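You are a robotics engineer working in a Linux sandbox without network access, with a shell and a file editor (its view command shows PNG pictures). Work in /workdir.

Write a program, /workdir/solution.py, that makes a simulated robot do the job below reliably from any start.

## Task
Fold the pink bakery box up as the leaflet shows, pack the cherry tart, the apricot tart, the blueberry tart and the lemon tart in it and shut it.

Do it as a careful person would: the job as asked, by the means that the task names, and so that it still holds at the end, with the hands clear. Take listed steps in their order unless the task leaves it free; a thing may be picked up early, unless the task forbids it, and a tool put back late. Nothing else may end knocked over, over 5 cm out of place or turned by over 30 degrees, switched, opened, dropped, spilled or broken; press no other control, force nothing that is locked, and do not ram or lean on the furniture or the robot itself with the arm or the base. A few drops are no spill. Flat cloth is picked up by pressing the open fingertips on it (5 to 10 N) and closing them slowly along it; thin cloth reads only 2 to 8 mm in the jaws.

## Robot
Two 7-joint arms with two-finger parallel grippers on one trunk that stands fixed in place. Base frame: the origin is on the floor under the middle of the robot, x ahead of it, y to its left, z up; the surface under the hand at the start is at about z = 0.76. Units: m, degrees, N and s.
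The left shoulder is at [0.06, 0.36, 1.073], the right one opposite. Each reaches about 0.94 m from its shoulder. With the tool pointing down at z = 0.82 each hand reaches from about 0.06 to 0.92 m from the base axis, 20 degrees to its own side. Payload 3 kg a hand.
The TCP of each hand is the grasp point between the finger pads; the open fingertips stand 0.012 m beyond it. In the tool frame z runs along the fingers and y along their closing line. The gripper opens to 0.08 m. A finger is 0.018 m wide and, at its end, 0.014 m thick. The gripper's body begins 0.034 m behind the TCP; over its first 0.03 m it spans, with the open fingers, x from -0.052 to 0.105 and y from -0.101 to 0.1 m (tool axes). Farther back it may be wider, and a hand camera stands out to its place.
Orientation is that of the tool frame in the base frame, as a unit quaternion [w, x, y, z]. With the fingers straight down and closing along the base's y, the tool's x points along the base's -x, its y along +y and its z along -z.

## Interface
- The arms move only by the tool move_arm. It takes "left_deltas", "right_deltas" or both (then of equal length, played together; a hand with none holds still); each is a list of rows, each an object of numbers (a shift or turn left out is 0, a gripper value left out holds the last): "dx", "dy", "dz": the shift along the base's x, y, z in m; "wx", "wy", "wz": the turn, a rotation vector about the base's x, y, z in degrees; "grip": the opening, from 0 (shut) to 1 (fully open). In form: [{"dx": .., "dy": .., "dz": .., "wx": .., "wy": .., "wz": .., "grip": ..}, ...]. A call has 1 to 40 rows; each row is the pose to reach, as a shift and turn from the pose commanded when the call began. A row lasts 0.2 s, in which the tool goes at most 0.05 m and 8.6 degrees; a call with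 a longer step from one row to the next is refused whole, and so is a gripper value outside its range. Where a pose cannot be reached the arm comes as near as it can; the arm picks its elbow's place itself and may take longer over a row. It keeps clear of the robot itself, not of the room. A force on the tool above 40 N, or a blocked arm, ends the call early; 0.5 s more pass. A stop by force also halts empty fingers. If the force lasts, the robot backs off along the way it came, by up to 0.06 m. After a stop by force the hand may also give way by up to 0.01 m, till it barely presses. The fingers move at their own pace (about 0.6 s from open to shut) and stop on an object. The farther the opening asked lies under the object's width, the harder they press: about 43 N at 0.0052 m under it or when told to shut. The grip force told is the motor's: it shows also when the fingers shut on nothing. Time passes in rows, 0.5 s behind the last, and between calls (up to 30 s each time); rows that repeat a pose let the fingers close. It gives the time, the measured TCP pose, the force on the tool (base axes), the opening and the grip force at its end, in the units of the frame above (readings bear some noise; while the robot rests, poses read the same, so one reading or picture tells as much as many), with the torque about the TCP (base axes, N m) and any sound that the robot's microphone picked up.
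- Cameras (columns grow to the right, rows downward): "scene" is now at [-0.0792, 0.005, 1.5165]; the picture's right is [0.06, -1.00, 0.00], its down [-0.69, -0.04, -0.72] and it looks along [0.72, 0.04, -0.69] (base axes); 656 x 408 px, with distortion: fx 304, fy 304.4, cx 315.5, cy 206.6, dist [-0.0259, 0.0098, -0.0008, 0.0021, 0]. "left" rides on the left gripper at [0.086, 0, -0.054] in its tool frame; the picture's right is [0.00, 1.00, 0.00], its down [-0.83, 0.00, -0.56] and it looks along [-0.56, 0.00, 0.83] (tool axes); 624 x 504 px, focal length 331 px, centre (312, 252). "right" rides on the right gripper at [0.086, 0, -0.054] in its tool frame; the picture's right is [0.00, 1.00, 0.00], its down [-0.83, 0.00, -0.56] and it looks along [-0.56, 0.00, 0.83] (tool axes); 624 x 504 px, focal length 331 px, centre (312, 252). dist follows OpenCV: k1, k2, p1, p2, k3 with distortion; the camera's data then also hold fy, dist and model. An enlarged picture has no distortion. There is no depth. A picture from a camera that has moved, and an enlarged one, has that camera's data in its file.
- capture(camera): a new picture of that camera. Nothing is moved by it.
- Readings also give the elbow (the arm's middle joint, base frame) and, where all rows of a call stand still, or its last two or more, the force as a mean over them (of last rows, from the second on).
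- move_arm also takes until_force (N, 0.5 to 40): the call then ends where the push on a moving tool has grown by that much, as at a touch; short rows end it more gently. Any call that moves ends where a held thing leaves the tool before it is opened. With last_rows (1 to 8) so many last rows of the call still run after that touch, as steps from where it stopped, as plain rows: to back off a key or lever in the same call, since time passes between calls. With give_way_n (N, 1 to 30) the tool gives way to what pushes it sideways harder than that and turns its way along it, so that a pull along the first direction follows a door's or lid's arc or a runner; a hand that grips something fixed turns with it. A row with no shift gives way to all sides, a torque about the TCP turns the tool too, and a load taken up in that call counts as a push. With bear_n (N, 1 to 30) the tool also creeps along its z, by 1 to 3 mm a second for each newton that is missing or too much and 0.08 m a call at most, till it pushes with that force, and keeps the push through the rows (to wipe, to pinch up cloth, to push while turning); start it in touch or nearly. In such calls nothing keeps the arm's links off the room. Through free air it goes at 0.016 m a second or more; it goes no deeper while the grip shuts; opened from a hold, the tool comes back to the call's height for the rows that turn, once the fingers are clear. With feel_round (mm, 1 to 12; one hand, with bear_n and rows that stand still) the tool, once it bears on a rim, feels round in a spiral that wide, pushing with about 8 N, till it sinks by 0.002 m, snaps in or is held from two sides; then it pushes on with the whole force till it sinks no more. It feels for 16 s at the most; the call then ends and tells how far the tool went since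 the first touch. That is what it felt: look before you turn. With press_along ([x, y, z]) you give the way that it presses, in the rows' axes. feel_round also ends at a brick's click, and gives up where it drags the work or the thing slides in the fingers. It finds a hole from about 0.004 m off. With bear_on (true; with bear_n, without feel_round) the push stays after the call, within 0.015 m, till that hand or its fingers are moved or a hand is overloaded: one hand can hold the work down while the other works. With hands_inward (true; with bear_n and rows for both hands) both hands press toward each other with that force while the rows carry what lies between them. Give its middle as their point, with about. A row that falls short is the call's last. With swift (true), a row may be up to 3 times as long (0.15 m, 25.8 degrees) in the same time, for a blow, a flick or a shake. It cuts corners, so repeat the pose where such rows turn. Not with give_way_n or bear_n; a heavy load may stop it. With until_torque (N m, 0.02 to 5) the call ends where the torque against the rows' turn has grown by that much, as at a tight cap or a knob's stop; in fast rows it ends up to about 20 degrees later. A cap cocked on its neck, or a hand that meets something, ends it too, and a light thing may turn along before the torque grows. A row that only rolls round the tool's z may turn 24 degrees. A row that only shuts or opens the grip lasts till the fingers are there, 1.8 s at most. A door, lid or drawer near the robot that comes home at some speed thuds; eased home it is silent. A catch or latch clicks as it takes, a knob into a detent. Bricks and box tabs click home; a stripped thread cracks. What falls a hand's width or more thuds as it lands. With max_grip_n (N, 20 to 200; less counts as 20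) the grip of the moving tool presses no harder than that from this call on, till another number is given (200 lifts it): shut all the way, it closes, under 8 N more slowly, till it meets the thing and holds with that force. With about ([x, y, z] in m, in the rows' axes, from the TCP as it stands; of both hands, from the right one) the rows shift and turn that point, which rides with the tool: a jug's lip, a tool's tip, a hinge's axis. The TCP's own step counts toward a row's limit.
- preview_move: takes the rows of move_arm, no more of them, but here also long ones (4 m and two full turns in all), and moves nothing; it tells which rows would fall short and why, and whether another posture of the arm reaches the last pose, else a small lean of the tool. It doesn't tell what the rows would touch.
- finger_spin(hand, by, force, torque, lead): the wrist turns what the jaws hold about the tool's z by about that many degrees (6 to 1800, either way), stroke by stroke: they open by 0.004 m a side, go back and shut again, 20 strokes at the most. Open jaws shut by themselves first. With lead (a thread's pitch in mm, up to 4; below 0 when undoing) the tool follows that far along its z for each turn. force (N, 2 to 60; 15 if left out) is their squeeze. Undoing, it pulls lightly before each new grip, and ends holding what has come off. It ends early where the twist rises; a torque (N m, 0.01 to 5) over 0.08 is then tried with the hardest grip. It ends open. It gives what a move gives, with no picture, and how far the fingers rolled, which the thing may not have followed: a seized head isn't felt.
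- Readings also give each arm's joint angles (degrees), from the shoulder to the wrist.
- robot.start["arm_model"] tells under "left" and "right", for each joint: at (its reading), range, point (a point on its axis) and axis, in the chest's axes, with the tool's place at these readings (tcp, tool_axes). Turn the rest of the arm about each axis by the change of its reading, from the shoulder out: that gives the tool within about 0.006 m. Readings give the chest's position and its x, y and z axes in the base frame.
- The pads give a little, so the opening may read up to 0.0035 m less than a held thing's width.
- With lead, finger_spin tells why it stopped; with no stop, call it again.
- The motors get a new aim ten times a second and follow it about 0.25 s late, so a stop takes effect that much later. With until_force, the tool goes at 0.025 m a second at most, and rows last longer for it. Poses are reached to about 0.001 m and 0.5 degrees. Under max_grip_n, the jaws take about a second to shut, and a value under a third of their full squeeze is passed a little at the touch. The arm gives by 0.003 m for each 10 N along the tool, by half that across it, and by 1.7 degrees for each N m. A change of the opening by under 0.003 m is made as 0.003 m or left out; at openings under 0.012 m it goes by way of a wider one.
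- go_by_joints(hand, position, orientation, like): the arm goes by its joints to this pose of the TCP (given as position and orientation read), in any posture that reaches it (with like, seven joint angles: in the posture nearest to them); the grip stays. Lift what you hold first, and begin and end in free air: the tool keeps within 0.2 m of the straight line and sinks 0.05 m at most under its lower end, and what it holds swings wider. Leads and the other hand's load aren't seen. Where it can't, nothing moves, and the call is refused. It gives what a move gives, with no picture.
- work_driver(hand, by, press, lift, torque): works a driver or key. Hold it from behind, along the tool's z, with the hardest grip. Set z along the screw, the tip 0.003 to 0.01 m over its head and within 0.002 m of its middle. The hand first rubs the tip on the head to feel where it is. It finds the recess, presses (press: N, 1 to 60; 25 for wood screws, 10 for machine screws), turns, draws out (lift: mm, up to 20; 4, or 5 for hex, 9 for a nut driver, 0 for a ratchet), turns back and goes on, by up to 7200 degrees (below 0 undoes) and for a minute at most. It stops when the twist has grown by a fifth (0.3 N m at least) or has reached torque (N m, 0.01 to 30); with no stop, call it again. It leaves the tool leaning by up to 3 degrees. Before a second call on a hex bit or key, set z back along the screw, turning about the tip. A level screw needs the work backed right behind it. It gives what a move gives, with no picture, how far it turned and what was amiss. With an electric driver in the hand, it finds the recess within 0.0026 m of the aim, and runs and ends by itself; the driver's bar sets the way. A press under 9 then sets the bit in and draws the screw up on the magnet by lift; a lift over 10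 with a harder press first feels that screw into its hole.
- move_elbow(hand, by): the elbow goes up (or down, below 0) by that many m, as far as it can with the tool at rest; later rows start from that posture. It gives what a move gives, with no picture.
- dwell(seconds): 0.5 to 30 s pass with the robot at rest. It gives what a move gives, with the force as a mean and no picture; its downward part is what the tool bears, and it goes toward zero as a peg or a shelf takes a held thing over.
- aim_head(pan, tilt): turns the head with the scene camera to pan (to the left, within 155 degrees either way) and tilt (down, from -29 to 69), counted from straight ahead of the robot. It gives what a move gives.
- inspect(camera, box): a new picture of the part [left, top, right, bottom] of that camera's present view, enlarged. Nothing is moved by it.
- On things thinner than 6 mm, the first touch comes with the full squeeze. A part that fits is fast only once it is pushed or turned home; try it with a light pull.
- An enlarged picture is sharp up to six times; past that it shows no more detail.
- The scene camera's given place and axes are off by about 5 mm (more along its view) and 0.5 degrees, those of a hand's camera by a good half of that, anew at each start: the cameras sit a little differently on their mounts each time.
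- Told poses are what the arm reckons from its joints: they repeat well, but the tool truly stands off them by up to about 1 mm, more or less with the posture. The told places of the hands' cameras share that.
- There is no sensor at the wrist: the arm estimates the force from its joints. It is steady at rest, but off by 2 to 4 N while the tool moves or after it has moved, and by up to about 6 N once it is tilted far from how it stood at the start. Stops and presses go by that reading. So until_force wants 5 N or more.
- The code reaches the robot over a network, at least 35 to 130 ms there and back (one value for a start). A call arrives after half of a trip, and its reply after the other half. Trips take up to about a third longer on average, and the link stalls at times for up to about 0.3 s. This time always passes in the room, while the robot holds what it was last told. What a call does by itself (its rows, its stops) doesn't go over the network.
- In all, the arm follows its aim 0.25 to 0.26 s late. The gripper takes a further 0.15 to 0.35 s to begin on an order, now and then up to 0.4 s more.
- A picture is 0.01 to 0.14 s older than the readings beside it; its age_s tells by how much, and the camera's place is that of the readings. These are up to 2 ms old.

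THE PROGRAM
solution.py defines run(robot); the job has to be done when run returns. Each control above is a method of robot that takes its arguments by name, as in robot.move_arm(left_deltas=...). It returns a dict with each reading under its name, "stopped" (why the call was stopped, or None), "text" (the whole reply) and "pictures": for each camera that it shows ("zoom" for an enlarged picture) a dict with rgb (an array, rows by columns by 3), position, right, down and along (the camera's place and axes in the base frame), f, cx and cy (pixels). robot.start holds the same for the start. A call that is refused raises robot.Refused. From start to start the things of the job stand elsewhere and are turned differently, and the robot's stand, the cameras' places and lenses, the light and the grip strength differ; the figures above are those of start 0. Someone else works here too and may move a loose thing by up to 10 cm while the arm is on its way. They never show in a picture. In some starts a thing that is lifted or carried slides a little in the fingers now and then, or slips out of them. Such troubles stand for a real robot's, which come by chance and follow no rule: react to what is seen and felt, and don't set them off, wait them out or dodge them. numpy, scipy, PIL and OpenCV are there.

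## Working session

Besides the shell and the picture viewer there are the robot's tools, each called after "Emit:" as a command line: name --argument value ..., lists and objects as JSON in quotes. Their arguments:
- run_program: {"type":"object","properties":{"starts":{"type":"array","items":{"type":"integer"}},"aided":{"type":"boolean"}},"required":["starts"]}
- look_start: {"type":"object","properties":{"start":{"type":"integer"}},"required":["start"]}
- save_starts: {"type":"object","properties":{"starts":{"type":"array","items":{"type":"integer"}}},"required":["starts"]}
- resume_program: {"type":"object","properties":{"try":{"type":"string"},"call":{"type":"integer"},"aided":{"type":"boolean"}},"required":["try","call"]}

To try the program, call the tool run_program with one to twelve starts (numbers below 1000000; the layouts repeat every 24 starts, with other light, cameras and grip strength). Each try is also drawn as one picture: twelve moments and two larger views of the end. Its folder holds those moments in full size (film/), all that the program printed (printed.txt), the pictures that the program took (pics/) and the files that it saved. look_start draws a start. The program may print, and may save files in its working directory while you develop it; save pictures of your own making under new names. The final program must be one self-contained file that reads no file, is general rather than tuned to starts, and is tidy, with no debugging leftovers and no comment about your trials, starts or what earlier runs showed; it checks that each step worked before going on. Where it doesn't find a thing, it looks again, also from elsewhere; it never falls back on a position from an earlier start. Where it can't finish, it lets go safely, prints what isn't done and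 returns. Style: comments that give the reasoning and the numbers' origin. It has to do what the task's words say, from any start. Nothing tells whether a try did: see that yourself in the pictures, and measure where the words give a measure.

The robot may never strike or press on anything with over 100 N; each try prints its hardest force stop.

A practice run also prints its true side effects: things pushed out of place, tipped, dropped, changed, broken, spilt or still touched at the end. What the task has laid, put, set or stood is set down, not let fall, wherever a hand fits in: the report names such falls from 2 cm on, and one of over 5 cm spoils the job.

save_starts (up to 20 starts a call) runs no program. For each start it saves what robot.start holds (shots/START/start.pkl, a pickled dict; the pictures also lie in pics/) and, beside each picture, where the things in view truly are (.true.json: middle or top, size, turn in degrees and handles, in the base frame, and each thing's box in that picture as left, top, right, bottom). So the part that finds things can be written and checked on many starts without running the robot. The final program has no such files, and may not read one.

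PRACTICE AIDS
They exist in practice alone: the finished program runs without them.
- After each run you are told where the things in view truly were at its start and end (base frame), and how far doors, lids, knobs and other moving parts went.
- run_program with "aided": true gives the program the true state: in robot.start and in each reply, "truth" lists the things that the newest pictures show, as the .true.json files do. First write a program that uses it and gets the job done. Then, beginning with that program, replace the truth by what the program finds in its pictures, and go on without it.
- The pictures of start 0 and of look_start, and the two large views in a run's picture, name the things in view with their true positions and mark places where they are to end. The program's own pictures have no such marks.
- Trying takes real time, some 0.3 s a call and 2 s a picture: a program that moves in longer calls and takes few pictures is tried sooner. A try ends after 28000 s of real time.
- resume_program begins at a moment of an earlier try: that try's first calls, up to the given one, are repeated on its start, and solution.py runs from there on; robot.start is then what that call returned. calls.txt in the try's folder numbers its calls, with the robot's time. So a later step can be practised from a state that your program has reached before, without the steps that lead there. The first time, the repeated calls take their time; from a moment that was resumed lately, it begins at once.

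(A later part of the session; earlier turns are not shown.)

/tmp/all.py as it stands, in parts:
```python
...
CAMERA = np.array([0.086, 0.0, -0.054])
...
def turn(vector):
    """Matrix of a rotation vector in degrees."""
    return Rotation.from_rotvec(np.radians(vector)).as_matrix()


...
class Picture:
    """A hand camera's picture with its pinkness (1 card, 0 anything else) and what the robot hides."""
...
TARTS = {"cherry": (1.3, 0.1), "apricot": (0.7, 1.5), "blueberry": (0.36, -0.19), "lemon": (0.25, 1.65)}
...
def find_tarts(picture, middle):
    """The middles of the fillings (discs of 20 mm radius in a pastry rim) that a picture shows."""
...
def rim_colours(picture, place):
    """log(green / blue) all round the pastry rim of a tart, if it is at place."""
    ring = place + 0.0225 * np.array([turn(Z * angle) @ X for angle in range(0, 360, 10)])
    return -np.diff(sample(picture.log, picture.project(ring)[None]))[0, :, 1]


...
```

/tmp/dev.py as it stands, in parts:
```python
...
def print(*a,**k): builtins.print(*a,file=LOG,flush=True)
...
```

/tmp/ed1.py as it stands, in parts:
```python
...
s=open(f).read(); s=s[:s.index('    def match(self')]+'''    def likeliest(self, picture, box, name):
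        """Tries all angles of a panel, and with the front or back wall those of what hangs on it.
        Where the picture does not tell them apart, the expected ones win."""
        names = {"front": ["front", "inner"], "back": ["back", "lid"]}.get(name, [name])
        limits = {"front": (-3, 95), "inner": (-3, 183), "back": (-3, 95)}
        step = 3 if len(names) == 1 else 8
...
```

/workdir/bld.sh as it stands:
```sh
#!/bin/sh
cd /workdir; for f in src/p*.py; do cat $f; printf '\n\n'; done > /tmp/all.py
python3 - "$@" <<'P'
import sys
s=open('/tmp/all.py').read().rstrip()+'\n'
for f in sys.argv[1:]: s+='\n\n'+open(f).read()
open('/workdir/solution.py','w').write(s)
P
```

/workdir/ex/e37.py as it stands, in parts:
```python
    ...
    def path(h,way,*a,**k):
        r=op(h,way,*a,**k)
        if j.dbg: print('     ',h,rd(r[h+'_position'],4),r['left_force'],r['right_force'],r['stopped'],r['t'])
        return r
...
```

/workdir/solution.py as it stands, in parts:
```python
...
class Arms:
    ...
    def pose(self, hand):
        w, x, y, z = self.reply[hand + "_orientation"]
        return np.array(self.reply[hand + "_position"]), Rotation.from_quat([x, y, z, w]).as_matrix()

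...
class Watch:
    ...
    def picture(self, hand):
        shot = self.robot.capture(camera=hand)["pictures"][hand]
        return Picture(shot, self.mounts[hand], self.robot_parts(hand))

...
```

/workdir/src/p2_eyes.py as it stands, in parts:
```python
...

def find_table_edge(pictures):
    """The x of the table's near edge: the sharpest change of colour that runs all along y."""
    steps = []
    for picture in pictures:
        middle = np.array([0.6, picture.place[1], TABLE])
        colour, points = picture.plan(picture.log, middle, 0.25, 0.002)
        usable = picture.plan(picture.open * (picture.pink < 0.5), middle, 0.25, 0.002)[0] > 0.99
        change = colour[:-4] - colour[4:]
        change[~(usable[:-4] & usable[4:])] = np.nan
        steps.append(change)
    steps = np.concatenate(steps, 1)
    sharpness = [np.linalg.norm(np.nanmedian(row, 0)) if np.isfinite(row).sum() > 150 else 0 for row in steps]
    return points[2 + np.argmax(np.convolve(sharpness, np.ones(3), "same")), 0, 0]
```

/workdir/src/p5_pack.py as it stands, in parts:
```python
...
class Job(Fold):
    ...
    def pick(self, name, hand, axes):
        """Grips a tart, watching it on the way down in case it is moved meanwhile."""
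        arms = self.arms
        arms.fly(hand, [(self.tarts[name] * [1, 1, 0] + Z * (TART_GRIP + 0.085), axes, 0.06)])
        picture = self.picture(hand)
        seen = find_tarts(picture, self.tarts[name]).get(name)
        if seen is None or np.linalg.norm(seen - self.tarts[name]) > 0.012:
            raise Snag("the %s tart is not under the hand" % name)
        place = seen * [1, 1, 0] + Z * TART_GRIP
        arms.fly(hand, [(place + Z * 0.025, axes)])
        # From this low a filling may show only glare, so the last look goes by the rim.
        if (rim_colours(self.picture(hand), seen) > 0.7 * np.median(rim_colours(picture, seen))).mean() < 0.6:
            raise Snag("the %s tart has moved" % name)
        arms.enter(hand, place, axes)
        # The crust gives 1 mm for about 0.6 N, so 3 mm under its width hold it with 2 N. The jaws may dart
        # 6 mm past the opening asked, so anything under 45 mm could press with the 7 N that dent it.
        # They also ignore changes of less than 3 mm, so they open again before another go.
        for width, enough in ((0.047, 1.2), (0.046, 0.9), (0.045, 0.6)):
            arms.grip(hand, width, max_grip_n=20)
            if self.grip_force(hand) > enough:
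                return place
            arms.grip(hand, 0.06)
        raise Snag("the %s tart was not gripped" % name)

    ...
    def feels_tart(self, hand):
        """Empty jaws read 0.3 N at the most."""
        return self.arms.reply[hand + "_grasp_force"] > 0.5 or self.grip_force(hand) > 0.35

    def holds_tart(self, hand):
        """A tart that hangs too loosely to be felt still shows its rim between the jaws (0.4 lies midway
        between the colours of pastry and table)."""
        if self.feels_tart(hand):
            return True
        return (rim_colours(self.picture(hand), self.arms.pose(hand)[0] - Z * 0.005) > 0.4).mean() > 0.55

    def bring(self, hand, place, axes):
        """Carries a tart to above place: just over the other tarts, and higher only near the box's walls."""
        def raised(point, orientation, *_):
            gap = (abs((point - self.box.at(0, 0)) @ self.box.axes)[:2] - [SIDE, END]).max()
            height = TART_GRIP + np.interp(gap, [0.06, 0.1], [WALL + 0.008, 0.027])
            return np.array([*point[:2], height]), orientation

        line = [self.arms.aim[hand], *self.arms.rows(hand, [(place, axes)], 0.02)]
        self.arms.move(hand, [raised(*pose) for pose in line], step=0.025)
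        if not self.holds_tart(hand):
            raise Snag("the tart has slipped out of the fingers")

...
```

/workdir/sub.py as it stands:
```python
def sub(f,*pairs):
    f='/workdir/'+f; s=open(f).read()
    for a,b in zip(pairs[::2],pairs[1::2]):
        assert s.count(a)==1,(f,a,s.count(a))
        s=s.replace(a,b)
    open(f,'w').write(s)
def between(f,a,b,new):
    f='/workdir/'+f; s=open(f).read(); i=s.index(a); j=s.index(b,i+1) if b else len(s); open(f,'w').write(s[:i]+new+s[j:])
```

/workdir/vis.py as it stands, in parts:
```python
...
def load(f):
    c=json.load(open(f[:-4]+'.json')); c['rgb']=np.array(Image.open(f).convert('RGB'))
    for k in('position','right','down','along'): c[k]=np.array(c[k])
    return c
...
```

Emit:
run_program --starts '[601,25,40,42]' --aided true

```text
start 601: the program ran to its end; ended at 341 s after 291 calls; force stops 0; side effects: none; picture: runs/075_start601/film.png
truly, at the start (base frame, m): pink bakery box middle [0.744, -0.37, 0.761], turned 25.0 degrees; cherry tart middle [0.618, 0.205, 0.774], turned 23.0 degrees; pink bakery box inside top [0.743, -0.368, 0.763], turned 25.0 degrees; apricot tart middle [0.699, 0.239, 0.774], turned 46.0 degrees; blueberry tart middle [0.647, 0.139, 0.774], turned 69.0 degrees; lemon tart middle [0.728, 0.173, 0.774], turned 92.0 degrees; pink bakery box left back ear middle [0.595, -0.327, 0.761], turned to 0.0 degrees (shut 90.0, open 0.0); pink bakery box left lid wing middle [0.561, -0.231, 0.761], turned to 0.0 degrees (shut 90.0, open 0.0); tin tart tray middle [0.673, 0.189, 0.766], turned 23.0 degrees; measure button middle [0.657, 0.347, 0.789], slid to -0.0 (shut 0.0, open 0.003); pink bakery box left side middle [0.638, -0.419, 0.761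], turned to 0.0 degrees (shut 90.0, open 0.0); laser measure middle [0.675, 0.35, 0.773], turned 8.0 degrees; pink bakery box lid middle [0.659, -0.189, 0.761], turned to 0.0 degrees (shut 90.0, open 0.0); pink bakery box back wall middle [0.7, -0.277, 0.761], turned to -0.0 degrees (shut 90.0, open 0.0); pink bakery box lid flap middle [0.62, -0.105, 0.761], turned to 0.0 degrees (shut 90.0, open 0.0); pink bakery box left front ear middle [0.681, -0.512, 0.761], turned to -0.0 degrees (shut 90.0, open 0.0)
truly, at the end (base frame, m): pink bakery box middle [0.744, -0.37, 0.761], turned 25.0 degrees; cherry tart middle [0.616, 0.206, 0.774], turned 22.0 degrees; pink bakery box inside top [0.743, -0.368, 0.763], turned 25.0 degrees; apricot tart middle [0.699, 0.237, 0.774], turned 48.0 degrees; blueberry tart middle [0.646, 0.139, 0.774], turned 69.0 degrees; lemon tart middle [0.726, 0.174, 0.774], turned 92.0 degrees; tin tart tray middle [0.673, 0.189, 0.766], turned 23.0 degrees; laser measure middle [0.675, 0.35, 0.773], turned 8.0 degrees; glass water bottle middle [0.985, 0.265, 0.912], turned 20.0 degrees; pink bakery box left side middle [0.638, -0.419, 0.761], turned to 0.0 degrees (shut 90.0, open 0.0); pink bakery box left front ear middle [0.681, -0.512, 0.761], turned to -0.0 degrees (shut 90.0, open 0.0); pink bakery box lid flap middle [0.62, -0.105, 0.761], turned to 0.0 degrees (shut 90.0, open 0.0); pink bakery box left back ear middle [0.595, -0.327, 0.761], turned to 0.0 degrees (shut 90.0, open 0.0); bottle stopper middle [0.985, 0.265, 1.065], turned 20.0 degrees; pink bakery box right lid wing middle [0.754, -0.141, 0.761], turned to 0.0 degrees (shut 90.0, open 0.0); pink bakery box lid middle [0.659, -0.189, 0.761], turned to 0.0 degrees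 (shut 90.0, open 0.0)
truly, parts that move: pink bakery box left back ear turns from 90 (shut) to 0 (open) degrees: 0 at the start, 0 to 0 on the way, 0 at the end; pink bakery box left lid wing turns from 90 (shut) to 0 (open) degrees: 0 at the start, 0 to 0 on the way, 0 at the end; measure button slides from 0 (shut) to 3 (open) mm: -0 at the start, -0 to -0 on the way, -0 at the end; pink bakery box left side turns from 90 (shut) to 0 (open) degrees: 0 at the start, 0 to 0 on the way, 0 at the end; pink bakery box lid turns from 90 (shut) to 0 (open) degrees: 0 at the start, 0 to 0 on the way, 0 at the end; pink bakery box back wall turns from 90 (shut) to 0 (open) degrees: -0 at the start, -0 to -0 on the way, -0 at the end; pink bakery box lid flap turns from 90 (shut) to 0 (open) degrees: 0 at the start, 0 to 0 on the way, 0 at the end; pink bakery box left front ear turns from 90 (shut) to 0 (open) degrees: -0 at the start, -0 to -0 on the way, -0 at the end

start 25: the program ran to its end; ended at 302 s after 240 calls; force stops 0; side effects: none; picture: runs/075_start25/film.png
truly, at the start (base frame, m): pink bakery box middle [0.744, -0.37, 0.761], turned 25.0 degrees; cherry tart middle [0.618, 0.205, 0.774], turned 23.0 degrees; pink bakery box inside top [0.743, -0.368, 0.763], turned 25.0 degrees; apricot tart middle [0.699, 0.239, 0.774], turned 46.0 degrees; blueberry tart middle [0.647, 0.139, 0.774], turned 69.0 degrees; lemon tart middle [0.728, 0.173, 0.774], turned 92.0 degrees; pink bakery box left back ear middle [0.595, -0.327, 0.761], turned to 0.0 degrees (shut 90.0, open 0.0); tin tart tray middle [0.673, 0.189, 0.766], turned 23.0 degrees; pink bakery box left lid wing middle [0.561, -0.231, 0.761], turned to 0.0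 degrees (shut 90.0, open 0.0); pink bakery box left side middle [0.638, -0.419, 0.761], turned to 0.0 degrees (shut 90.0, open 0.0); measure button middle [0.657, 0.347, 0.789], slid to -0.0 (shut 0.0, open 0.003); pink bakery box back wall middle [0.7, -0.277, 0.761], turned to -0.0 degrees (shut 90.0, open 0.0); pink bakery box lid middle [0.659, -0.189, 0.761], turned to 0.0 degrees (shut 90.0, open 0.0); laser measure middle [0.675, 0.35, 0.773], turned 8.0 degrees; pink bakery box left front ear middle [0.681, -0.512, 0.761], turned to -0.0 degrees (shut 90.0, open 0.0); pink bakery box lid flap middle [0.62, -0.105, 0.761], turned to 0.0 degrees (shut 90.0, open 0.0)
truly, at the end (base frame, m): pink bakery box middle [0.744, -0.37, 0.761], turned 25.0 degrees; cherry tart middle [0.618, 0.202, 0.774], turned 23.0 degrees; pink bakery box inside top [0.743, -0.368, 0.763], turned 25.0 degrees; apricot tart middle [0.697, 0.237, 0.774], turned 45.0 degrees; blueberry tart middle [0.646, 0.138, 0.774], turned 69.0 degrees; lemon tart middle [0.727, 0.173, 0.774], turned 92.0 degrees; tin tart tray middle [0.673, 0.189, 0.766], turned 23.0 degrees; laser measure middle [0.675, 0.35, 0.773], turned 8.0 degrees; glass water bottle middle [0.985, 0.265, 0.912], turned 20.0 degrees; pink bakery box left side middle [0.638, -0.419, 0.761], turned to 0.0 degrees (shut 90.0, open 0.0); pink bakery box left front ear middle [0.681, -0.512, 0.761], turned to -0.0 degrees (shut 90.0, open 0.0); pink bakery box lid flap middle [0.62, -0.105, 0.761], turned to 0.0 degrees (shut 90.0, open 0.0); pink bakery box left back ear middle [0.595, -0.327, 0.761], turned to 0.0 degrees (shut 90.0, open 0.0); bottle stopper middle [0.985, 0.265, 1.065], turned 20.0 degrees; pink bakery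 box right lid wing middle [0.754, -0.141, 0.761], turned to 0.0 degrees (shut 90.0, open 0.0); pink bakery box lid middle [0.659, -0.189, 0.761], turned to 0.0 degrees (shut 90.0, open 0.0)
truly, parts that move: pink bakery box left back ear turns from 90 (shut) to 0 (open) degrees: 0 at the start, 0 to 0 on the way, 0 at the end; pink bakery box left lid wing turns from 90 (shut) to 0 (open) degrees: 0 at the start, 0 to 0 on the way, 0 at the end; pink bakery box left side turns from 90 (shut) to 0 (open) degrees: 0 at the start, 0 to 0 on the way, 0 at the end; measure button slides from 0 (shut) to 3 (open) mm: -0 at the start, -0 to -0 on the way, -0 at the end; pink bakery box back wall turns from 90 (shut) to 0 (open) degrees: -0 at the start, -0 to -0 on the way, -0 at the end; pink bakery box lid turns from 90 (shut) to 0 (open) degrees: 0 at the start, 0 to 0 on the way, 0 at the end; pink bakery box left front ear turns from 90 (shut) to 0 (open) degrees: -0 at the start, -0 to -0 on the way, -0 at the end; pink bakery box lid flap turns from 90 (shut) to 0 (open) degrees: 0 at the start, 0 to 0 on the way, 0 at the end

start 40: the program ran to its end; ended at 310 s after 254 calls; force stops 0; side effects: none; picture: runs/075_start40/film.png
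truly, at the start (base frame, m): pink bakery box middle [0.729, -0.274, 0.761], turned 2.0 degrees; cherry tart middle [0.685, 0.181, 0.774], turned 109.0 degrees; pink bakery box inside top [0.729, -0.273, 0.763], turned 2.0 degrees; apricot tart middle [0.656, 0.264, 0.774], turned 132.0 degrees; blueberry tart middle [0.753, 0.205, 0.774], turned 155.0 degrees; lemon tart middle [0.724, 0.288, 0.774], turned 178.0 degrees; measure button middle [0.657, 0.397, 0.789], slid to -0.0 (shut 0.0, open 0.003); laser measure middle [0.675, 0.4, 0.773], turned 8.0 degrees; tin tart tray middle [0.705, 0.235, 0.766], turned 109.0 degrees; pink bakery box left back ear middle [0.608, -0.177, 0.761], turned to 0.0 degrees (shut 90.0, open 0.0); pink bakery box left lid wing middle [0.615, -0.076, 0.761], turned to 0.0 degrees (shut 90.0, open 0.0); pink bakery box left side middle [0.612, -0.279, 0.761], turned to 0.0 degrees (shut 90.0, open 0.0); pink bakery box back wall middle [0.725, -0.172, 0.761], turned to -0.0 degrees (shut 90.0, open 0.0); pink bakery box lid middle [0.721, -0.075, 0.761], turned to 0.0 degrees (shut 90.0, open 0.0); pink bakery box left front ear middle [0.616, -0.381, 0.761], turned to -0.0 degrees (shut 90.0, open 0.0); pink bakery box lid flap middle [0.718, 0.017, 0.761], turned to 0.0 degrees (shut 90.0, open 0.0)
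truly, at the end (base frame, m): pink bakery box middle [0.729, -0.274, 0.761], turned 2.0 degrees; cherry tart middle [0.684, 0.178, 0.774], turned 109.0 degrees; pink bakery box inside top [0.729, -0.273, 0.763], turned 2.0 degrees; apricot tart middle [0.654, 0.261, 0.774], turned 132.0 degrees; blueberry tart middle [0.75, 0.202, 0.774], turned 154.0 degrees; lemon tart middle [0.721, 0.284, 0.774], turned 177.0 degrees; tin tart tray middle [0.705, 0.235, 0.766], turned 109.0 degrees; measure button middle [0.657, 0.397, 0.789], slid to -0.0 (shut 0.0, open 0.003); laser measure middle [0.675, 0.4, 0.773], turned 8.0 degrees; glass water bottle middle [0.985, 0.315, 0.912], turned 20.0 degrees; pink bakery box lid flap middle [0.718, 0.017, 0.761], turned to 0.0 degrees (shut 90.0, open 0.0); pink bakery box left front ear middle [0.616, -0.381, 0.761], turned to -0.0 degrees (shut 90.0, open 0.0); bottle stopper middle [0.985, 0.315, 1.065], turned 20.0 degrees; pink bakery box inner wall middle [0.735, -0.434, 0.761], turned to -0.0 degrees (shut 90.0, open 0.0); pink bakery box wall top middle [0.734, -0.406, 0.761], turned to -0.0 degrees (shut 90.0, open 0.0); pink bakery box left side middle [0.612, -0.279, 0.761], turned to 0.0 degrees (shut 90.0, open 0.0)
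truly, parts that move: measure button slides from 0 (shut) to 3 (open) mm: -0 at the start, -0 to -0 on the way, -0 at the end; pink bakery box left back ear turns from 90 (shut) to 0 (open) degrees: 0 at the start, 0 to 0 on the way, 0 at the end; pink bakery box left lid wing turns from 90 (shut) to 0 (open) degrees: 0 at the start, 0 to 0 on the way, 0 at the end; pink bakery box left side turns from 90 (shut) to 0 (open) degrees: 0 at the start, 0 to 0 on the way, 0 at the end; pink bakery box back wall turns from 90 (shut) to 0 (open) degrees: -0 at the start, -0 to -0 on the way, -0 at the end; pink bakery box lid turns from 90 (shut) to 0 (open) degrees: 0 at the start, 0 to 0 on the way, 0 at the end; pink bakery box left front ear turns from 90 (shut) to 0 (open) degrees: -0 at the start, -0 to -0 on the way, -0 at the end; pink bakery box lid flap turns from 90 (shut) to 0 (open) degrees: 0 at the start, 0 to 0 on the way, 0 at the end

start 42: the program ran to its end; ended at 302 s after 254 calls; force stops 0; side effects: none; picture: runs/075_start42/film.png
truly, at the start (base frame, m): pink bakery box middle [0.712, -0.257, 0.761], turned -178.0 degrees; cherry tart middle [0.673, 0.352, 0.774], turned 14.0 degrees; pink bakery box inside top [0.712, -0.259, 0.763], turned -178.0 degrees; apricot tart middle [0.759, 0.373, 0.774], turned 37.0 degrees; blueberry tart middle [0.691, 0.282, 0.774], turned 60.0 degrees; lemon tart middle [0.776, 0.303, 0.774], turned 83.0 degrees; pink bakery box right front ear middle [0.591, -0.159, 0.761], turned to -0.0 degrees (shut 90.0, open 0.0); pink bakery box right side middle [0.595, -0.261, 0.761], turned to 0.0 degrees (shut 90.0, open 0.0); pink bakery box front wall middle [0.708, -0.155, 0.761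], turned to -0.0 degrees (shut 90.0, open 0.0); pink bakery box wall top middle [0.707, -0.126, 0.761], turned to -0.0 degrees (shut 90.0, open 0.0); pink bakery box inner wall middle [0.707, -0.098, 0.761], turned to -0.0 degrees (shut 90.0, open 0.0); pink bakery box right back ear middle [0.598, -0.363, 0.761], turned to 0.0 degrees (shut 90.0, open 0.0); pink bakery box back wall middle [0.715, -0.359, 0.761], turned to -0.0 degrees (shut 90.0, open 0.0); tin tart tray middle [0.725, 0.328, 0.766], turned 14.0 degrees; pink bakery box left front ear middle [0.825, -0.151, 0.761], turned to -0.0 degrees (shut 90.0, open 0.0); pink bakery box right lid wing middle [0.612, -0.463, 0.761], turned to 0.0 degrees (shut 90.0, open 0.0)
truly, at the end (base frame, m): pink bakery box middle [0.712, -0.257, 0.761], turned -178.0 degrees; cherry tart middle [0.672, 0.353, 0.774], turned 14.0 degrees; pink bakery box inside top [0.712, -0.259, 0.763], turned -178.0 degrees; apricot tart middle [0.758, 0.372, 0.774], turned 37.0 degrees; blueberry tart middle [0.688, 0.282, 0.774], turned 59.0 degrees; lemon tart middle [0.775, 0.303, 0.774], turned 83.0 degrees; tin tart tray middle [0.725, 0.328, 0.766], turned 14.0 degrees; glass water bottle middle [0.985, 0.415, 0.912], turned 20.0 degrees; laser measure middle [0.675, 0.5, 0.773], turned 8.0 degrees; measure button middle [0.657, 0.497, 0.789], slid to -0.0 (shut 0.0, open 0.003); pink bakery box right lid wing middle [0.612, -0.463, 0.761], turned to 0.0 degrees (shut 90.0, open 0.0); bottle stopper middle [0.985, 0.415, 1.065], turned 20.0 degrees; pink bakery box right back ear middle [0.598, -0.363, 0.761], turned to 0.0 degrees (shut 90.0, open 0.0); pink bakery box lid flap middle [0.721, -0.549, 0.761], turned to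 0.0 degrees (shut 90.0, open 0.0); pink bakery box lid middle [0.718, -0.456, 0.761], turned to 0.0 degrees (shut 90.0, open 0.0); pink bakery box back wall middle [0.715, -0.359, 0.761], turned to -0.0 degrees (shut 90.0, open 0.0)
truly, parts that move: pink bakery box right front ear turns from 90 (shut) to 0 (open) degrees: -0 at the start, -0 to -0 on the way, -0 at the end; pink bakery box right side turns from 90 (shut) to 0 (open) degrees: 0 at the start, 0 to 0 on the way, 0 at the end; pink bakery box front wall turns from 90 (shut) to 0 (open) degrees: -0 at the start, -0 to -0 on the way, -0 at the end; pink bakery box wall top turns from 90 (shut) to 0 (open) degrees: -0 at the start, -0 to -0 on the way, -0 at the end; pink bakery box inner wall turns from 90 (shut) to 0 (open) degrees: -0 at the start, -0 to -0 on the way, -0 at the end; pink bakery box right back ear turns from 90 (shut) to 0 (open) degrees: 0 at the start, 0 to 0 on the way, 0 at the end; pink bakery box back wall turns from 90 (shut) to 0 (open) degrees: -0 at the start, -0 to -0 on the way, -0 at the end; pink bakery box left front ear turns from 90 (shut) to 0 (open) degrees: -0 at the start, -0 to -0 on the way, -0 at the end
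```

```bash
cd /workdir && for s in 601 25 40 42; do echo $s; grep "^T\|Error" runs/075_start$s/log.txt; done
```

```text
601
T ch 46.6/1.3 up 46.6/1.2 0.89 | (40.5)47.0/1.1 44.2/2.7 up 44.2/2.9 0.86 | 45.9/1.6 up 45.9/1.8 1.00 | 46.6/1.9 up 46.6/1.3 1.00 |
T ap 45.8/1.6 up 45.8/1.6 1.00 | 47.0/0.7 46.6/1.2 up 46.4/0.7 1.00 | 45.8/1.3 up 45.8/1.7 1.00 | 46.2/1.5 up 46.2/1.4 1.00 |
T bl 46.2/1.2 (40.0)46.4/1.2 up 46.4/0.9 0.81 | 46.7/0.7 45.0/1.4 up 45.0/1.5 0.69 | 45.3/1.2 46.1/1.3 up 46.1/0.8 0.75 | 45.3/1.1 45.1/1.4 up 45.1/1.8 0.94 |
T le 46.4/1.2 (39.7)46.4/1.2 up 46.4/0.5 1.00 | 46.1/1.3 up 46.1/1.2 1.00 | 45.6/1.6 up 45.6/1.2 1.00 | 46.7/0.9 (39.5)46.4/0.6 43.4/2.5 up 43.4/2.7 0.94 |
25
T ch 47.1/1.1 45.9/2.1 up 45.9/1.6 0.47 | 46.2/1.2 45.6/1.8 up 45.6/1.8 0.47 | 46.8/1.0 45.6/2.2 up 45.6/1.7 0.42 | 46.8/1.0 45.6/2.0 up 45.6/1.4 0.44 |
T ap 45.9/1.7 up 45.9/2.1 0.47 | 45.6/1.8 up 45.6/2.5 0.67 | 46.8/1.6 up 46.8/1.1 0.53 | 45.9/1.6 up 45.9/1.4 0.47 |
T bl 45.9/1.3 up 45.9/1.9 0.50 | 47.1/0.8 45.3/1.6 up 45.3/1.7 0.42 | the blueberry tart has moved | the blueberry tart has moved |
T le 45.9/1.7 up 45.9/1.3 0.53 | the lemon tart has moved | the lemon tart has moved | 47.1/1.1 45.3/1.8 up 45.3/1.7 0.56 |
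40
T ch (41.3)46.8/1.7 up 46.8/2.0 1.00 | (41.0)47.2/1.5 up 47.2/1.4 0.97 | (41.3)47.2/1.8 up 47.2/2.0 1.00 | 46.0/2.7 up 46.0/2.3 0.97 |
T ap (41.3)47.2/1.7 up 47.2/1.3 0.97 | 46.0/2.7 up 46.0/1.6 1.00 | (41.0)46.4/1.8 up 46.4/2.1 1.00 | 45.6/2.6 up 45.6/2.7 0.94 |
T bl 47.2/1.3 up 47.2/1.6 0.89 | 46.4/1.9 up 46.4/1.7 0.94 | 47.2/1.7 up 47.2/1.6 1.00 | 46.4/2.1 up 46.4/1.7 0.97 |
T le 46.4/1.7 up 46.4/2.1 1.00 | 46.4/1.4 up 46.4/2.1 1.00 | 46.4/1.7 up 46.4/1.5 1.00 | 46.0/1.7 up 46.0/1.7 1.00 |
42
T ch 47.1/1.1 46.5/1.7 up 46.5/1.8 1.00 | 47.1/1.3 up 47.1/1.4 0.97 | 47.3/1.3 up 47.3/1.3 1.00 | 46.5/1.6 up 46.5/1.4 0.97 |
T ap 46.3/1.6 up 46.3/2.4 0.94 | 46.8/1.5 up 46.8/1.3 0.97 | 47.2/1.2 46.0/2.4 up 46.0/2.6 0.94 | 47.5/1.3 up 47.5/0.9 1.00 |
T bl 47.1/1.7 up 47.1/2.1 1.00 | 47.3/1.3 up 47.3/1.6 0.97 | 47.1/1.6 up 47.1/1.9 0.97 | 47.2/1.6 up 47.2/1.6 0.97 |
T le 47.5/1.7 up 47.5/1.6 1.00 | 47.6/1.4 up 47.6/1.5 1.00 | 47.2/1.6 up 47.2/1.5 1.00 | 47.3/1.8 up 47.3/1.5 1.00 |
```

```bash
cd /workdir && ./bld.sh && cat > /tmp/h3.py <<'E'
import sys,glob,pickle,numpy as np
sys.path.insert(0,'/workdir'); from solution import *
M=np.array([[0,1,0],[-.83,0,-.56],[-.56,0,.83]]); M/=np.linalg.norm(M,axis=1,keepdims=True)
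def share(p,place,crust,t): return max((rim_colours(p,place+by)>crust).mean() for by in t*np.vstack([np.eye(3),-np.eye(3)]))
TT=(0,.0015,.0025)
low=[];sh={6:[],8:[],12:[]};held=[];gone=[]
for r in sorted(glob.glob('/workdir/runs/069_*')+glob.glob('/workdir/runs/067_*')+glob.glob('/workdir/runs/075_*')):
    st=[s for s in map(eval,open(r+'/states.txt')) if 'cherry' in s['what']] if '075' not in r else [dict(n=0)]
    if not st: continue
    seen=None
    for f in sorted(glob.glob(r+'/v*.pkl')):
        if int(f[-8:-4])<st[0]['n']: continue
        d=pickle.load(open(f,'rb')); p=Picture(d['shot'],d['mount'],d['parts'])
        R=(M.T@p.axes).T; tcp=p.place-R@CAMERA
        if tcp[2]>0.9: continue
        T={k:np.array(v['centre']) for k,v in d['truth'].items() if k in('ct','at','bt','lt')}
        if not T: continue
        k=min(T,key=lambda k:np.linalg.norm(T[k]+Z*.012-tcp)); near=T[k]; dist=np.linalg.norm(near+Z*.012-tcp)
        if .07<dist<.1 and np.linalg.norm((near-tcp)[:2])<.012:
            seen=find_tarts(p,near).get([n for n in TARTS if n[0]==k[0]][0]); true0=near
            if seen is not None: crust=.7*np.median(rim_colours(p,seen))
            gone.append([share(p,tcp-Z*.005,.4,t) for t in TT])
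        elif .02<dist<.03 and seen is not None and np.linalg.norm(near-true0)<.002:
            low.append([share(p,seen,crust,t) for t in TT])
            for m in sh:
                for a in range(0,360,90): sh[m].append([share(p,seen+turn(Z*a)@R@X*[1,1,0]*m*1e-3,crust,t) for t in TT])
        elif dist<.012: held.append([share(p,tcp-Z*.005,.4,t) for t in TT])
np.set_printoptions(precision=2)
print('low',len(low),np.percentile(low,[0,5,25,50],axis=0).T)
for m in sh: print(m,np.percentile(sh[m],[50,75,95,100],axis=0).T)
print('held',np.percentile(held,[0,2,10,50],axis=0).T); print('gone',np.percentile(gone,[50,95,100],axis=0).T)
E
python3 /tmp/h3.py
```

```text
low 129 [[0.56 0.65 0.97 1.  ]
 [0.86 0.93 1.   1.  ]
 [0.89 0.97 1.   1.  ]]
6 [[0.64 0.72 0.94 1.  ]
 [0.72 0.86 1.   1.  ]
 [0.78 0.94 1.   1.  ]]
8 [[0.53 0.64 0.75 0.97]
 [0.61 0.72 0.89 1.  ]
 [0.67 0.78 1.   1.  ]]
12 [[0.42 0.56 0.67 0.78]
 [0.46 0.58 0.72 0.89]
 [0.47 0.61 0.73 0.97]]
held [[0.14 0.57 0.72 0.97]
 [0.25 0.81 0.89 1.  ]
 [0.39 0.86 0.92 1.  ]]
gone [[0.   0.17 0.28]
 [0.   0.19 0.31]
 [0.03 0.19 0.36]]
```

```bash
cd /workdir && cat > /tmp/e1.py <<'E'
from sub import *
sub('src/p2_eyes.py','''def find_table_edge(''','''def rim_share(picture, place, pastry=0.4):
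    """How much of a tart's rim shows at place, give or take the 1.5 mm that a camera may be off.
    Colours above pastry count; 0.4 lies midway between it and the table."""
    shifts = 0.0015 * np.array([X, Y, Z, -X, -Y, -Z])
    return max((rim_colours(picture, place + by) > pastry).mean() for by in shifts)


def find_table_edge(''')
sub('src/p5_pack.py','''        if (rim_colours(self.picture(hand), seen) > 0.7 * np.median(rim_colours(picture, seen))).mean() < 0.6:
''','''        if rim_share(self.picture(hand), seen, 0.7 * np.median(rim_colours(picture, seen))) < 0.75:
''')
between('src/p5_pack.py','    def holds_tart','    def bring','''    def holds_tart(self, hand):
        """A tart that hangs too loosely to be felt still shows its rim, 5 mm under the TCP."""
        return self.feels_tart(hand) or rim_share(self.picture(hand), self.arms.pose(hand)[0] - Z * 0.005) > 0.55

''')
E
PYTHONPATH=. python3 /tmp/e1.py && ./bld.sh && awk 'length>120{print FILENAME": "FNR": "length}' solution.py; python3 mock.py 0 1 2>&1 | tail -2; sed -n '/def pick/,/def lid_push/p' solution.py; rm -rf keep/src_076; cp -r src keep/src_076; cp solution.py keep/solution_076.py
```

```text
      ch (-0.035, 0.034) 0.014 left 5 -90 ap (0.035, -0.028) 0.015 left 0 -90 bl (-0.035, -0.028) 0.015 left 0 -90 le (0.035, 0.034) 0.015 left 0 -90
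  t 829 cpu 3
    def pick(self, name, hand, axes):
        """Grips a tart, watching it on the way down in case it is moved meanwhile."""
        arms = self.arms
        arms.fly(hand, [(self.tarts[name] * [1, 1, 0] + Z * (TART_GRIP + 0.085), axes, 0.06)])
        picture = self.picture(hand)
        seen = find_tarts(picture, self.tarts[name]).get(name)
        if seen is None or np.linalg.norm(seen - self.tarts[name]) > 0.012:
            raise Snag("the %s tart is not under the hand" % name)
        place = seen * [1, 1, 0] + Z * TART_GRIP
        arms.fly(hand, [(place + Z * 0.025, axes)])
        # From this low a filling may show only glare, so the last look goes by the rim.
        if rim_share(self.picture(hand), seen, 0.7 * np.median(rim_colours(picture, seen))) < 0.75:
            raise Snag("the %s tart has moved" % name)
        arms.enter(hand, place, axes)
        # The crust gives 1 mm for about 0.6 N, so 3 mm under its width hold it with 2 N. The jaws may dart
        # 6 mm past the opening asked, so anything under 45 mm could press with the 7 N that dent it.
        # They also ignore changes of less than 3 mm, so they open again before another go.
        for width, enough in ((0.047, 1.2), (0.046, 0.9), (0.045, 0.6)):
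            arms.grip(hand, width, max_grip_n=20)
            if self.grip_force(hand) > enough:
                return place
            arms.grip(hand, 0.06)
        raise Snag("the %s tart was not gripped" % name)

    def grip_force(self, hand):
        """The median of three readings in a row, once the jaws have stopped hunting round their opening."""
        openings, forces = [], []
        while len(openings) < 12 and (len(openings) < 3 or np.ptp(openings[-3:]) > 0.0002):
            self.arms.wait(0.5)
            openings.append(self.arms.opening(hand))
            forces.append(self.arms.reply[hand + "_grasp_force"])
        return np.median(forces[-3:])

    def feels_tart(self, hand):
        """Empty jaws read 0.3 N at the most."""
        return self.arms.reply[hand + "_grasp_force"] > 0.5 or self.grip_force(hand) > 0.35

    def holds_tart(self, hand):
        """A tart that hangs too loosely to be felt still shows its rim, 5 mm under the TCP."""
        return self.feels_tart(hand) or rim_share(self.picture(hand), self.arms.pose(hand)[0] - Z * 0.005) > 0.55

    def bring(self, hand, place, axes):
        """Carries a tart to above place: just over the other tarts, and higher only near the box's walls."""
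        def raised(point, orientation, *_):
            gap = (abs((point - self.box.at(0, 0)) @ self.box.axes)[:2] - [SIDE, END]).max()
            height = TART_GRIP + np.interp(gap, [0.06, 0.1], [WALL + 0.008, 0.027])
            return np.array([*point[:2], height]), orientation

        line = [self.arms.aim[hand], *self.arms.rows(hand, [(place, axes)], 0.02)]
        self.arms.move(hand, [raised(*pose) for pose in line], step=0.025)
        if not self.holds_tart(hand):
            raise Snag("the tart has slipped out of the fingers")

    def set_down(self, hand, place, axes):
        """The last 12 mm would bring empty fingertips down on a tart that has slipped out."""
        self.arms.move(hand, [(place + Z * 0.012, axes)], step=0.012)
        if self.feels_tart(hand):
            self.arms.move(hand, [(place, axes)], step=0.003)
        self.arms.grip(hand, 0.055)
        self.arms.rise(hand, 0.09)

    def pack(self, name):
        self.spot(name)
        if self.packed(name):
            return
        self.keep_station()
        slot = self.choose_slot(name)
        _, hand, axes, lean = self.way_to_pack(name, slot)
        self.park(OTHER[hand])
        place = self.pick(name, hand, axes)
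        put = self.putting(hand, slot, lean)
        try:
            self.bring(hand, *put)
            if not self.picture(hand).bears_out(self.box):
                raise Snag("the box has moved")
        except Snag:
            # A tart that is still in the jaws goes back, so that the hand is free to look.
            if self.holds_tart(hand):
                self.bring(hand, place, axes)
                self.set_down(hand, place, axes)
            raise
        self.set_down(hand, *put)
        self.tarts[name] = put[0]
        self.spot(name)

    # Shutting

    def lid_push(self, back, lid, r):
```

Emit:
run_program --starts '[2400,2427,2452,2480,2505,2533,2558,2585,2610,2635,2662,2687]'

```text
start 2400: the program ran to its end; ended at 906 s after 456 calls; force stops 0; side effects: none; picture: runs/076_start2400/film.png
truly, at the start (base frame, m): pink bakery box middle [0.686, -0.222, 0.761], turned 2.0 degrees; cherry tart middle [0.727, 0.36, 0.774], turned -85.0 degrees; pink bakery box inside top [0.686, -0.22, 0.763], turned 2.0 degrees; apricot tart middle [0.734, 0.272, 0.774], turned -62.0 degrees; blueberry tart middle [0.655, 0.354, 0.774], turned -39.0 degrees; lemon tart middle [0.662, 0.267, 0.774], turned -16.0 degrees; tin tart tray middle [0.695, 0.313, 0.766], turned -85.0 degrees; measure button middle [0.657, 0.497, 0.789], slid to -0.0 (shut 0.0, open 0.003); laser measure middle [0.675, 0.5, 0.773], turned 8.0 degrees; pink bakery box left back ear middle [0.566, -0.124, 0.761], turned to 0.0 degrees (shut 90.0, open 0.0); pink bakery box left side middle [0.569, -0.226, 0.761], turned to -0.0 degrees (shut 90.0, open 0.0); pink bakery box back wall middle [0.683, -0.12, 0.761], turned to -0.0 degrees (shut 90.0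, open 0.0); pink bakery box left lid wing middle [0.573, -0.023, 0.761], turned to 0.0 degrees (shut 90.0, open 0.0); pink bakery box lid flap middle [0.676, 0.07, 0.761], turned to 0.0 degrees (shut 90.0, open 0.0); pink bakery box lid middle [0.679, -0.023, 0.761], turned to 0.0 degrees (shut 90.0, open 0.0); pink bakery box left front ear middle [0.573, -0.329, 0.761], turned to -0.0 degrees (shut 90.0, open 0.0)
truly, at the end (base frame, m): pink bakery box middle [0.673, -0.051, 0.761], turned 180.0 degrees; cherry tart middle [0.708, -0.083, 0.773], turned -125.0 degrees; pink bakery box inside top [0.673, -0.053, 0.763], turned 180.0 degrees; apricot tart middle [0.638, -0.021, 0.773], turned -103.0 degrees; blueberry tart middle [0.637, -0.085, 0.773], turned -39.0 degrees; lemon tart middle [0.712, -0.023, 0.773], turned -18.0 degrees; pink bakery box right back ear middle [0.609, -0.124, 0.787], turned to 89.5 degrees (shut 90.0, open 0.0); laser measure middle [0.675, 0.5, 0.773], turned 8.0 degrees; tin tart tray middle [0.695, 0.313, 0.766], turned -85.0 degrees; pink bakery box back wall middle [0.672, -0.129, 0.787], turned to 87.6 degrees (shut 90.0, open 0.0); pink bakery box right lid wing middle [0.587, -0.055, 0.792], turned to 94.2 degrees (shut 90.0, open 0.0); pink bakery box right side middle [0.581, -0.051, 0.787], turned to 90.1 degrees (shut 90.0, open 0.0); pink bakery box lid middle [0.673, -0.058, 0.812], turned to 92.9 degrees (shut 90.0, open 0.0); pink bakery box left back ear middle [0.735, -0.125, 0.787], turned to 89.4 degrees (shut 90.0, open 0.0); pink bakery box wall top middle [0.673, 0.022, 0.813], turned to 87.6 degrees (shut 90.0, open 0.0); pink bakery box left lid wing middle [0.758, -0.056, 0.792], turned to 96.4 degrees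 (shut 90.0, open 0.0)
truly, parts that move: measure button slides from 0 (shut) to 3 (open) mm: -0 at the start, -0 to -0 on the way, -0 at the end; pink bakery box left back ear turns from 90 (shut) to 0 (open) degrees: 0 at the start, -42.7 to 148.3 on the way, 89.4 at the end; pink bakery box left side turns from 90 (shut) to 0 (open) degrees: -0 at the start, -0 to 151.9 on the way, 89.6 at the end; pink bakery box back wall turns from 90 (shut) to 0 (open) degrees: -0 at the start, -0.1 to 90.5 on the way, 87.6 at the end; pink bakery box left lid wing turns from 90 (shut) to 0 (open) degrees: 0 at the start, -0.9 to 164.8 on the way, 96.4 at the end; pink bakery box lid flap turns from 90 (shut) to 0 (open) degrees: 0 at the start, 0 to 121.2 on the way, 86.8 at the end; pink bakery box lid turns from 90 (shut) to 0 (open) degrees: 0 at the start, -0.8 to 92.9 on the way, 92.9 at the end; pink bakery box left front ear turns from 90 (shut) to 0 (open) degrees: -0 at the start, -42.3 to 148.3 on the way, 89.6 at the end

start 2427: the program ran to its end; ended at 912 s after 453 calls; force stops 0; side effects: none; picture: runs/076_start2427/film.png
truly, at the start (base frame, m): pink bakery box middle [0.725, -0.224, 0.761], turned 4.0 degrees; cherry tart middle [0.744, 0.399, 0.774], turned -19.0 degrees; pink bakery box inside top [0.725, -0.223, 0.763], turned 4.0 degrees; apricot tart middle [0.827, 0.37, 0.774], turned 4.0 degrees; blueberry tart middle [0.72, 0.331, 0.774], turned 27.0 degrees; lemon tart middle [0.803, 0.302, 0.774], turned 50.0 degrees; pink bakery box left back ear middle [0.6, -0.132, 0.761], turned to 0.0 degrees (shut 90.0, open 0.0); pink bakery box left side middle [0.608, -0.234, 0.761], turned to -0.0 degrees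 (shut 90.0, open 0.0); pink bakery box left lid wing middle [0.603, -0.031, 0.761], turned to 0.0 degrees (shut 90.0, open 0.0); pink bakery box back wall middle [0.717, -0.123, 0.761], turned to -0.0 degrees (shut 90.0, open 0.0); pink bakery box left front ear middle [0.616, -0.336, 0.761], turned to -0.0 degrees (shut 90.0, open 0.0); pink bakery box lid middle [0.709, -0.026, 0.761], turned to 0.0 degrees (shut 90.0, open 0.0); pink bakery box lid flap middle [0.702, 0.066, 0.761], turned to 0.0 degrees (shut 90.0, open 0.0); pink bakery box front wall middle [0.733, -0.326, 0.761], turned to -0.0 degrees (shut 90.0, open 0.0); pink bakery box wall top middle [0.735, -0.355, 0.761], turned to -0.0 degrees (shut 90.0, open 0.0); measure button middle [0.707, 0.497, 0.789], slid to -0.0 (shut 0.0, open 0.003)
truly, at the end (base frame, m): pink bakery box middle [0.709, -0.002, 0.761], turned 178.0 degrees; cherry tart middle [0.742, -0.039, 0.773], turned -21.0 degrees; pink bakery box inside top [0.709, -0.003, 0.763], turned 178.0 degrees; apricot tart middle [0.677, 0.026, 0.773], turned 2.0 degrees; blueberry tart middle [0.745, 0.025, 0.773], turned 25.0 degrees; lemon tart middle [0.675, -0.038, 0.773], turned 48.0 degrees; pink bakery box right back ear middle [0.644, -0.073, 0.787], turned to 89.5 degrees (shut 90.0, open 0.0); laser measure middle [0.725, 0.5, 0.773], turned 8.0 degrees; pink bakery box back wall middle [0.707, -0.079, 0.787], turned to 87.4 degrees (shut 90.0, open 0.0); pink bakery box right lid wing middle [0.623, -0.003, 0.795], turned to 94.1 degrees (shut 90.0, open 0.0); pink bakery box right side middle [0.618, 0.001, 0.787], turned to 90.1 degrees (shut 90.0, open 0.0); pink bakery box lid middle [0.709, -0.009, 0.814], turned to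 91.0 degrees (shut 90.0, open 0.0); tin tart tray middle [0.774, 0.35, 0.766], turned -19.0 degrees; pink bakery box left back ear middle [0.77, -0.077, 0.787], turned to 89.4 degrees (shut 90.0, open 0.0); pink bakery box right front ear middle [0.649, 0.073, 0.787], turned to 89.6 degrees (shut 90.0, open 0.0); pink bakery box wall top middle [0.711, 0.072, 0.813], turned to 88.6 degrees (shut 90.0, open 0.0)
truly, parts that move: pink bakery box left back ear turns from 90 (shut) to 0 (open) degrees: 0 at the start, -40.7 to 147.5 on the way, 89.4 at the end; pink bakery box left side turns from 90 (shut) to 0 (open) degrees: -0 at the start, -2.1 to 151.4 on the way, 89.4 at the end; pink bakery box left lid wing turns from 90 (shut) to 0 (open) degrees: 0 at the start, -2.3 to 161.4 on the way, 94.3 at the end; pink bakery box back wall turns from 90 (shut) to 0 (open) degrees: -0 at the start, -0.5 to 90.5 on the way, 87.4 at the end; pink bakery box left front ear turns from 90 (shut) to 0 (open) degrees: -0 at the start, -40.3 to 149.1 on the way, 89.6 at the end; pink bakery box lid turns from 90 (shut) to 0 (open) degrees: 0 at the start, -0.8 to 91 on the way, 91 at the end; pink bakery box lid flap turns from 90 (shut) to 0 (open) degrees: 0 at the start, 0 to 121.2 on the way, 88.4 at the end; pink bakery box front wall turns from 90 (shut) to 0 (open) degrees: -0 at the start, -0 to 90.5 on the way, 89.4 at the end

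start 2452: the program ran to its end; ended at 963 s after 489 calls; force stops 1, the hardest at 42 N; side effects: none; picture: runs/076_start2452/film.png
truly, at the start (base frame, m): pink bakery box middle [0.727, -0.277, 0.761], turned 2.0 degrees; cherry tart middle [0.617, 0.222, 0.774], turned 6.0 degrees; pink bakery box inside top [0.726, -0.276, 0.763], turned 2.0 degrees; apricot tart middle [0.705, 0.231, 0.774], turned 29.0 degrees; blueberry tart middle [0.624, 0.15, 0.774], turned 52.0 degrees; lemon tart middle [0.712, 0.159, 0.774], turned 75.0 degrees; pink bakery box left side middle [0.609, -0.281, 0.761], turned to 0.0 degrees (shut 90.0, open 0.0); tin tart tray middle [0.664, 0.19, 0.766], turned 6.0 degrees; pink bakery box left back ear middle [0.607, -0.179, 0.761], turned to 0.0 degrees (shut 90.0, open 0.0); measure button middle [0.657, 0.397, 0.789], slid to -0.0 (shut 0.0, open 0.003); pink bakery box left front ear middle [0.612, -0.383, 0.761], turned to -0.0 degrees (shut 90.0, open 0.0); pink bakery box back wall middle [0.724, -0.175, 0.761], turned to -0.0 degrees (shut 90.0, open 0.0); pink bakery box left lid wing middle [0.614, -0.078, 0.761], turned to 0.0 degrees (shut 90.0, open 0.0); laser measure middle [0.675, 0.4, 0.773], turned 8.0 degrees; pink bakery box front wall middle [0.729, -0.379, 0.761], turned to -0.0 degrees (shut 90.0, open 0.0); pink bakery box wall top middle [0.73, -0.408, 0.761], turned to -0.0 degrees (shut 90.0, open 0.0)
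truly, at the end (base frame, m): pink bakery box middle [0.669, -0.06, 0.761], turned -180.0 degrees; cherry tart middle [0.705, -0.095, 0.773], turned 7.0 degrees; pink bakery box inside top [0.669, -0.062, 0.763], turned -180.0 degrees; apricot tart middle [0.636, -0.035, 0.773], turned 30.0 degrees; blueberry tart middle [0.637, -0.097, 0.773], turned 53.0 degrees; lemon tart middle [0.707, -0.033, 0.773], turned 74.0 degrees; laser measure middle [0.675, 0.4, 0.773], turned 8.0 degrees; pink bakery box right back ear middle [0.606, -0.134, 0.787], turned to 89.5 degrees (shut 90.0, open 0.0); pink bakery box back wall middle [0.669, -0.137, 0.787], turned to 87.9 degrees (shut 90.0, open 0.0); pink bakery box right lid wing middle [0.583, -0.064, 0.793], turned to 94.0 degrees (shut 90.0, open 0.0); pink bakery box right side middle [0.577, -0.06, 0.787], turned to 90.3 degrees (shut 90.0, open 0.0); pink bakery box lid middle [0.669, -0.067, 0.812], turned to 92.5 degrees (shut 90.0, open 0.0); tin tart tray middle [0.664, 0.19, 0.766], turned 6.0 degrees; pink bakery box left back ear middle [0.732, -0.133, 0.787], turned to 89.5 degrees (shut 90.0, open 0.0); pink bakery box wall top middle [0.668, 0.014, 0.813], turned to 88.3 degrees (shut 90.0, open 0.0); pink bakery box left lid wing middle [0.754, -0.063, 0.793], turned to 93.5 degrees (shut 90.0, open 0.0)
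truly, parts that move: pink bakery box left side turns from 90 (shut) to 0 (open) degrees: 0 at the start, 0 to 153.3 on the way, 89.3 at the end; pink bakery box left back ear turns from 90 (shut) to 0 (open) degrees: 0 at the start, -48 to 148.2 on the way, 89.5 at the end; measure button slides from 0 (shut) to 3 (open) mm: -0 at the start, -0 to -0 on the way, -0 at the end; pink bakery box left front ear turns from 90 (shut) to 0 (open) degrees: -0 at the start, -47.6 to 148.8 on the way, 89.6 at the end; pink bakery box back wall turns from 90 (shut) to 0 (open) degrees: -0 at the start, -0.5 to 90.5 on the way, 87.9 at the end; pink bakery box left lid wing turns from 90 (shut) to 0 (open) degrees: 0 at the start, -0.9 to 159.9 on the way, 93.5 at the end; pink bakery box front wall turns from 90 (shut) to 0 (open) degrees: -0 at the start, -0 to 90.5 on the way, 89.4 at the end; pink bakery box wall top turns from 90 (shut) to 0 (open) degrees: -0 at the start, -0 to 98.1 on the way, 88.3 at the end
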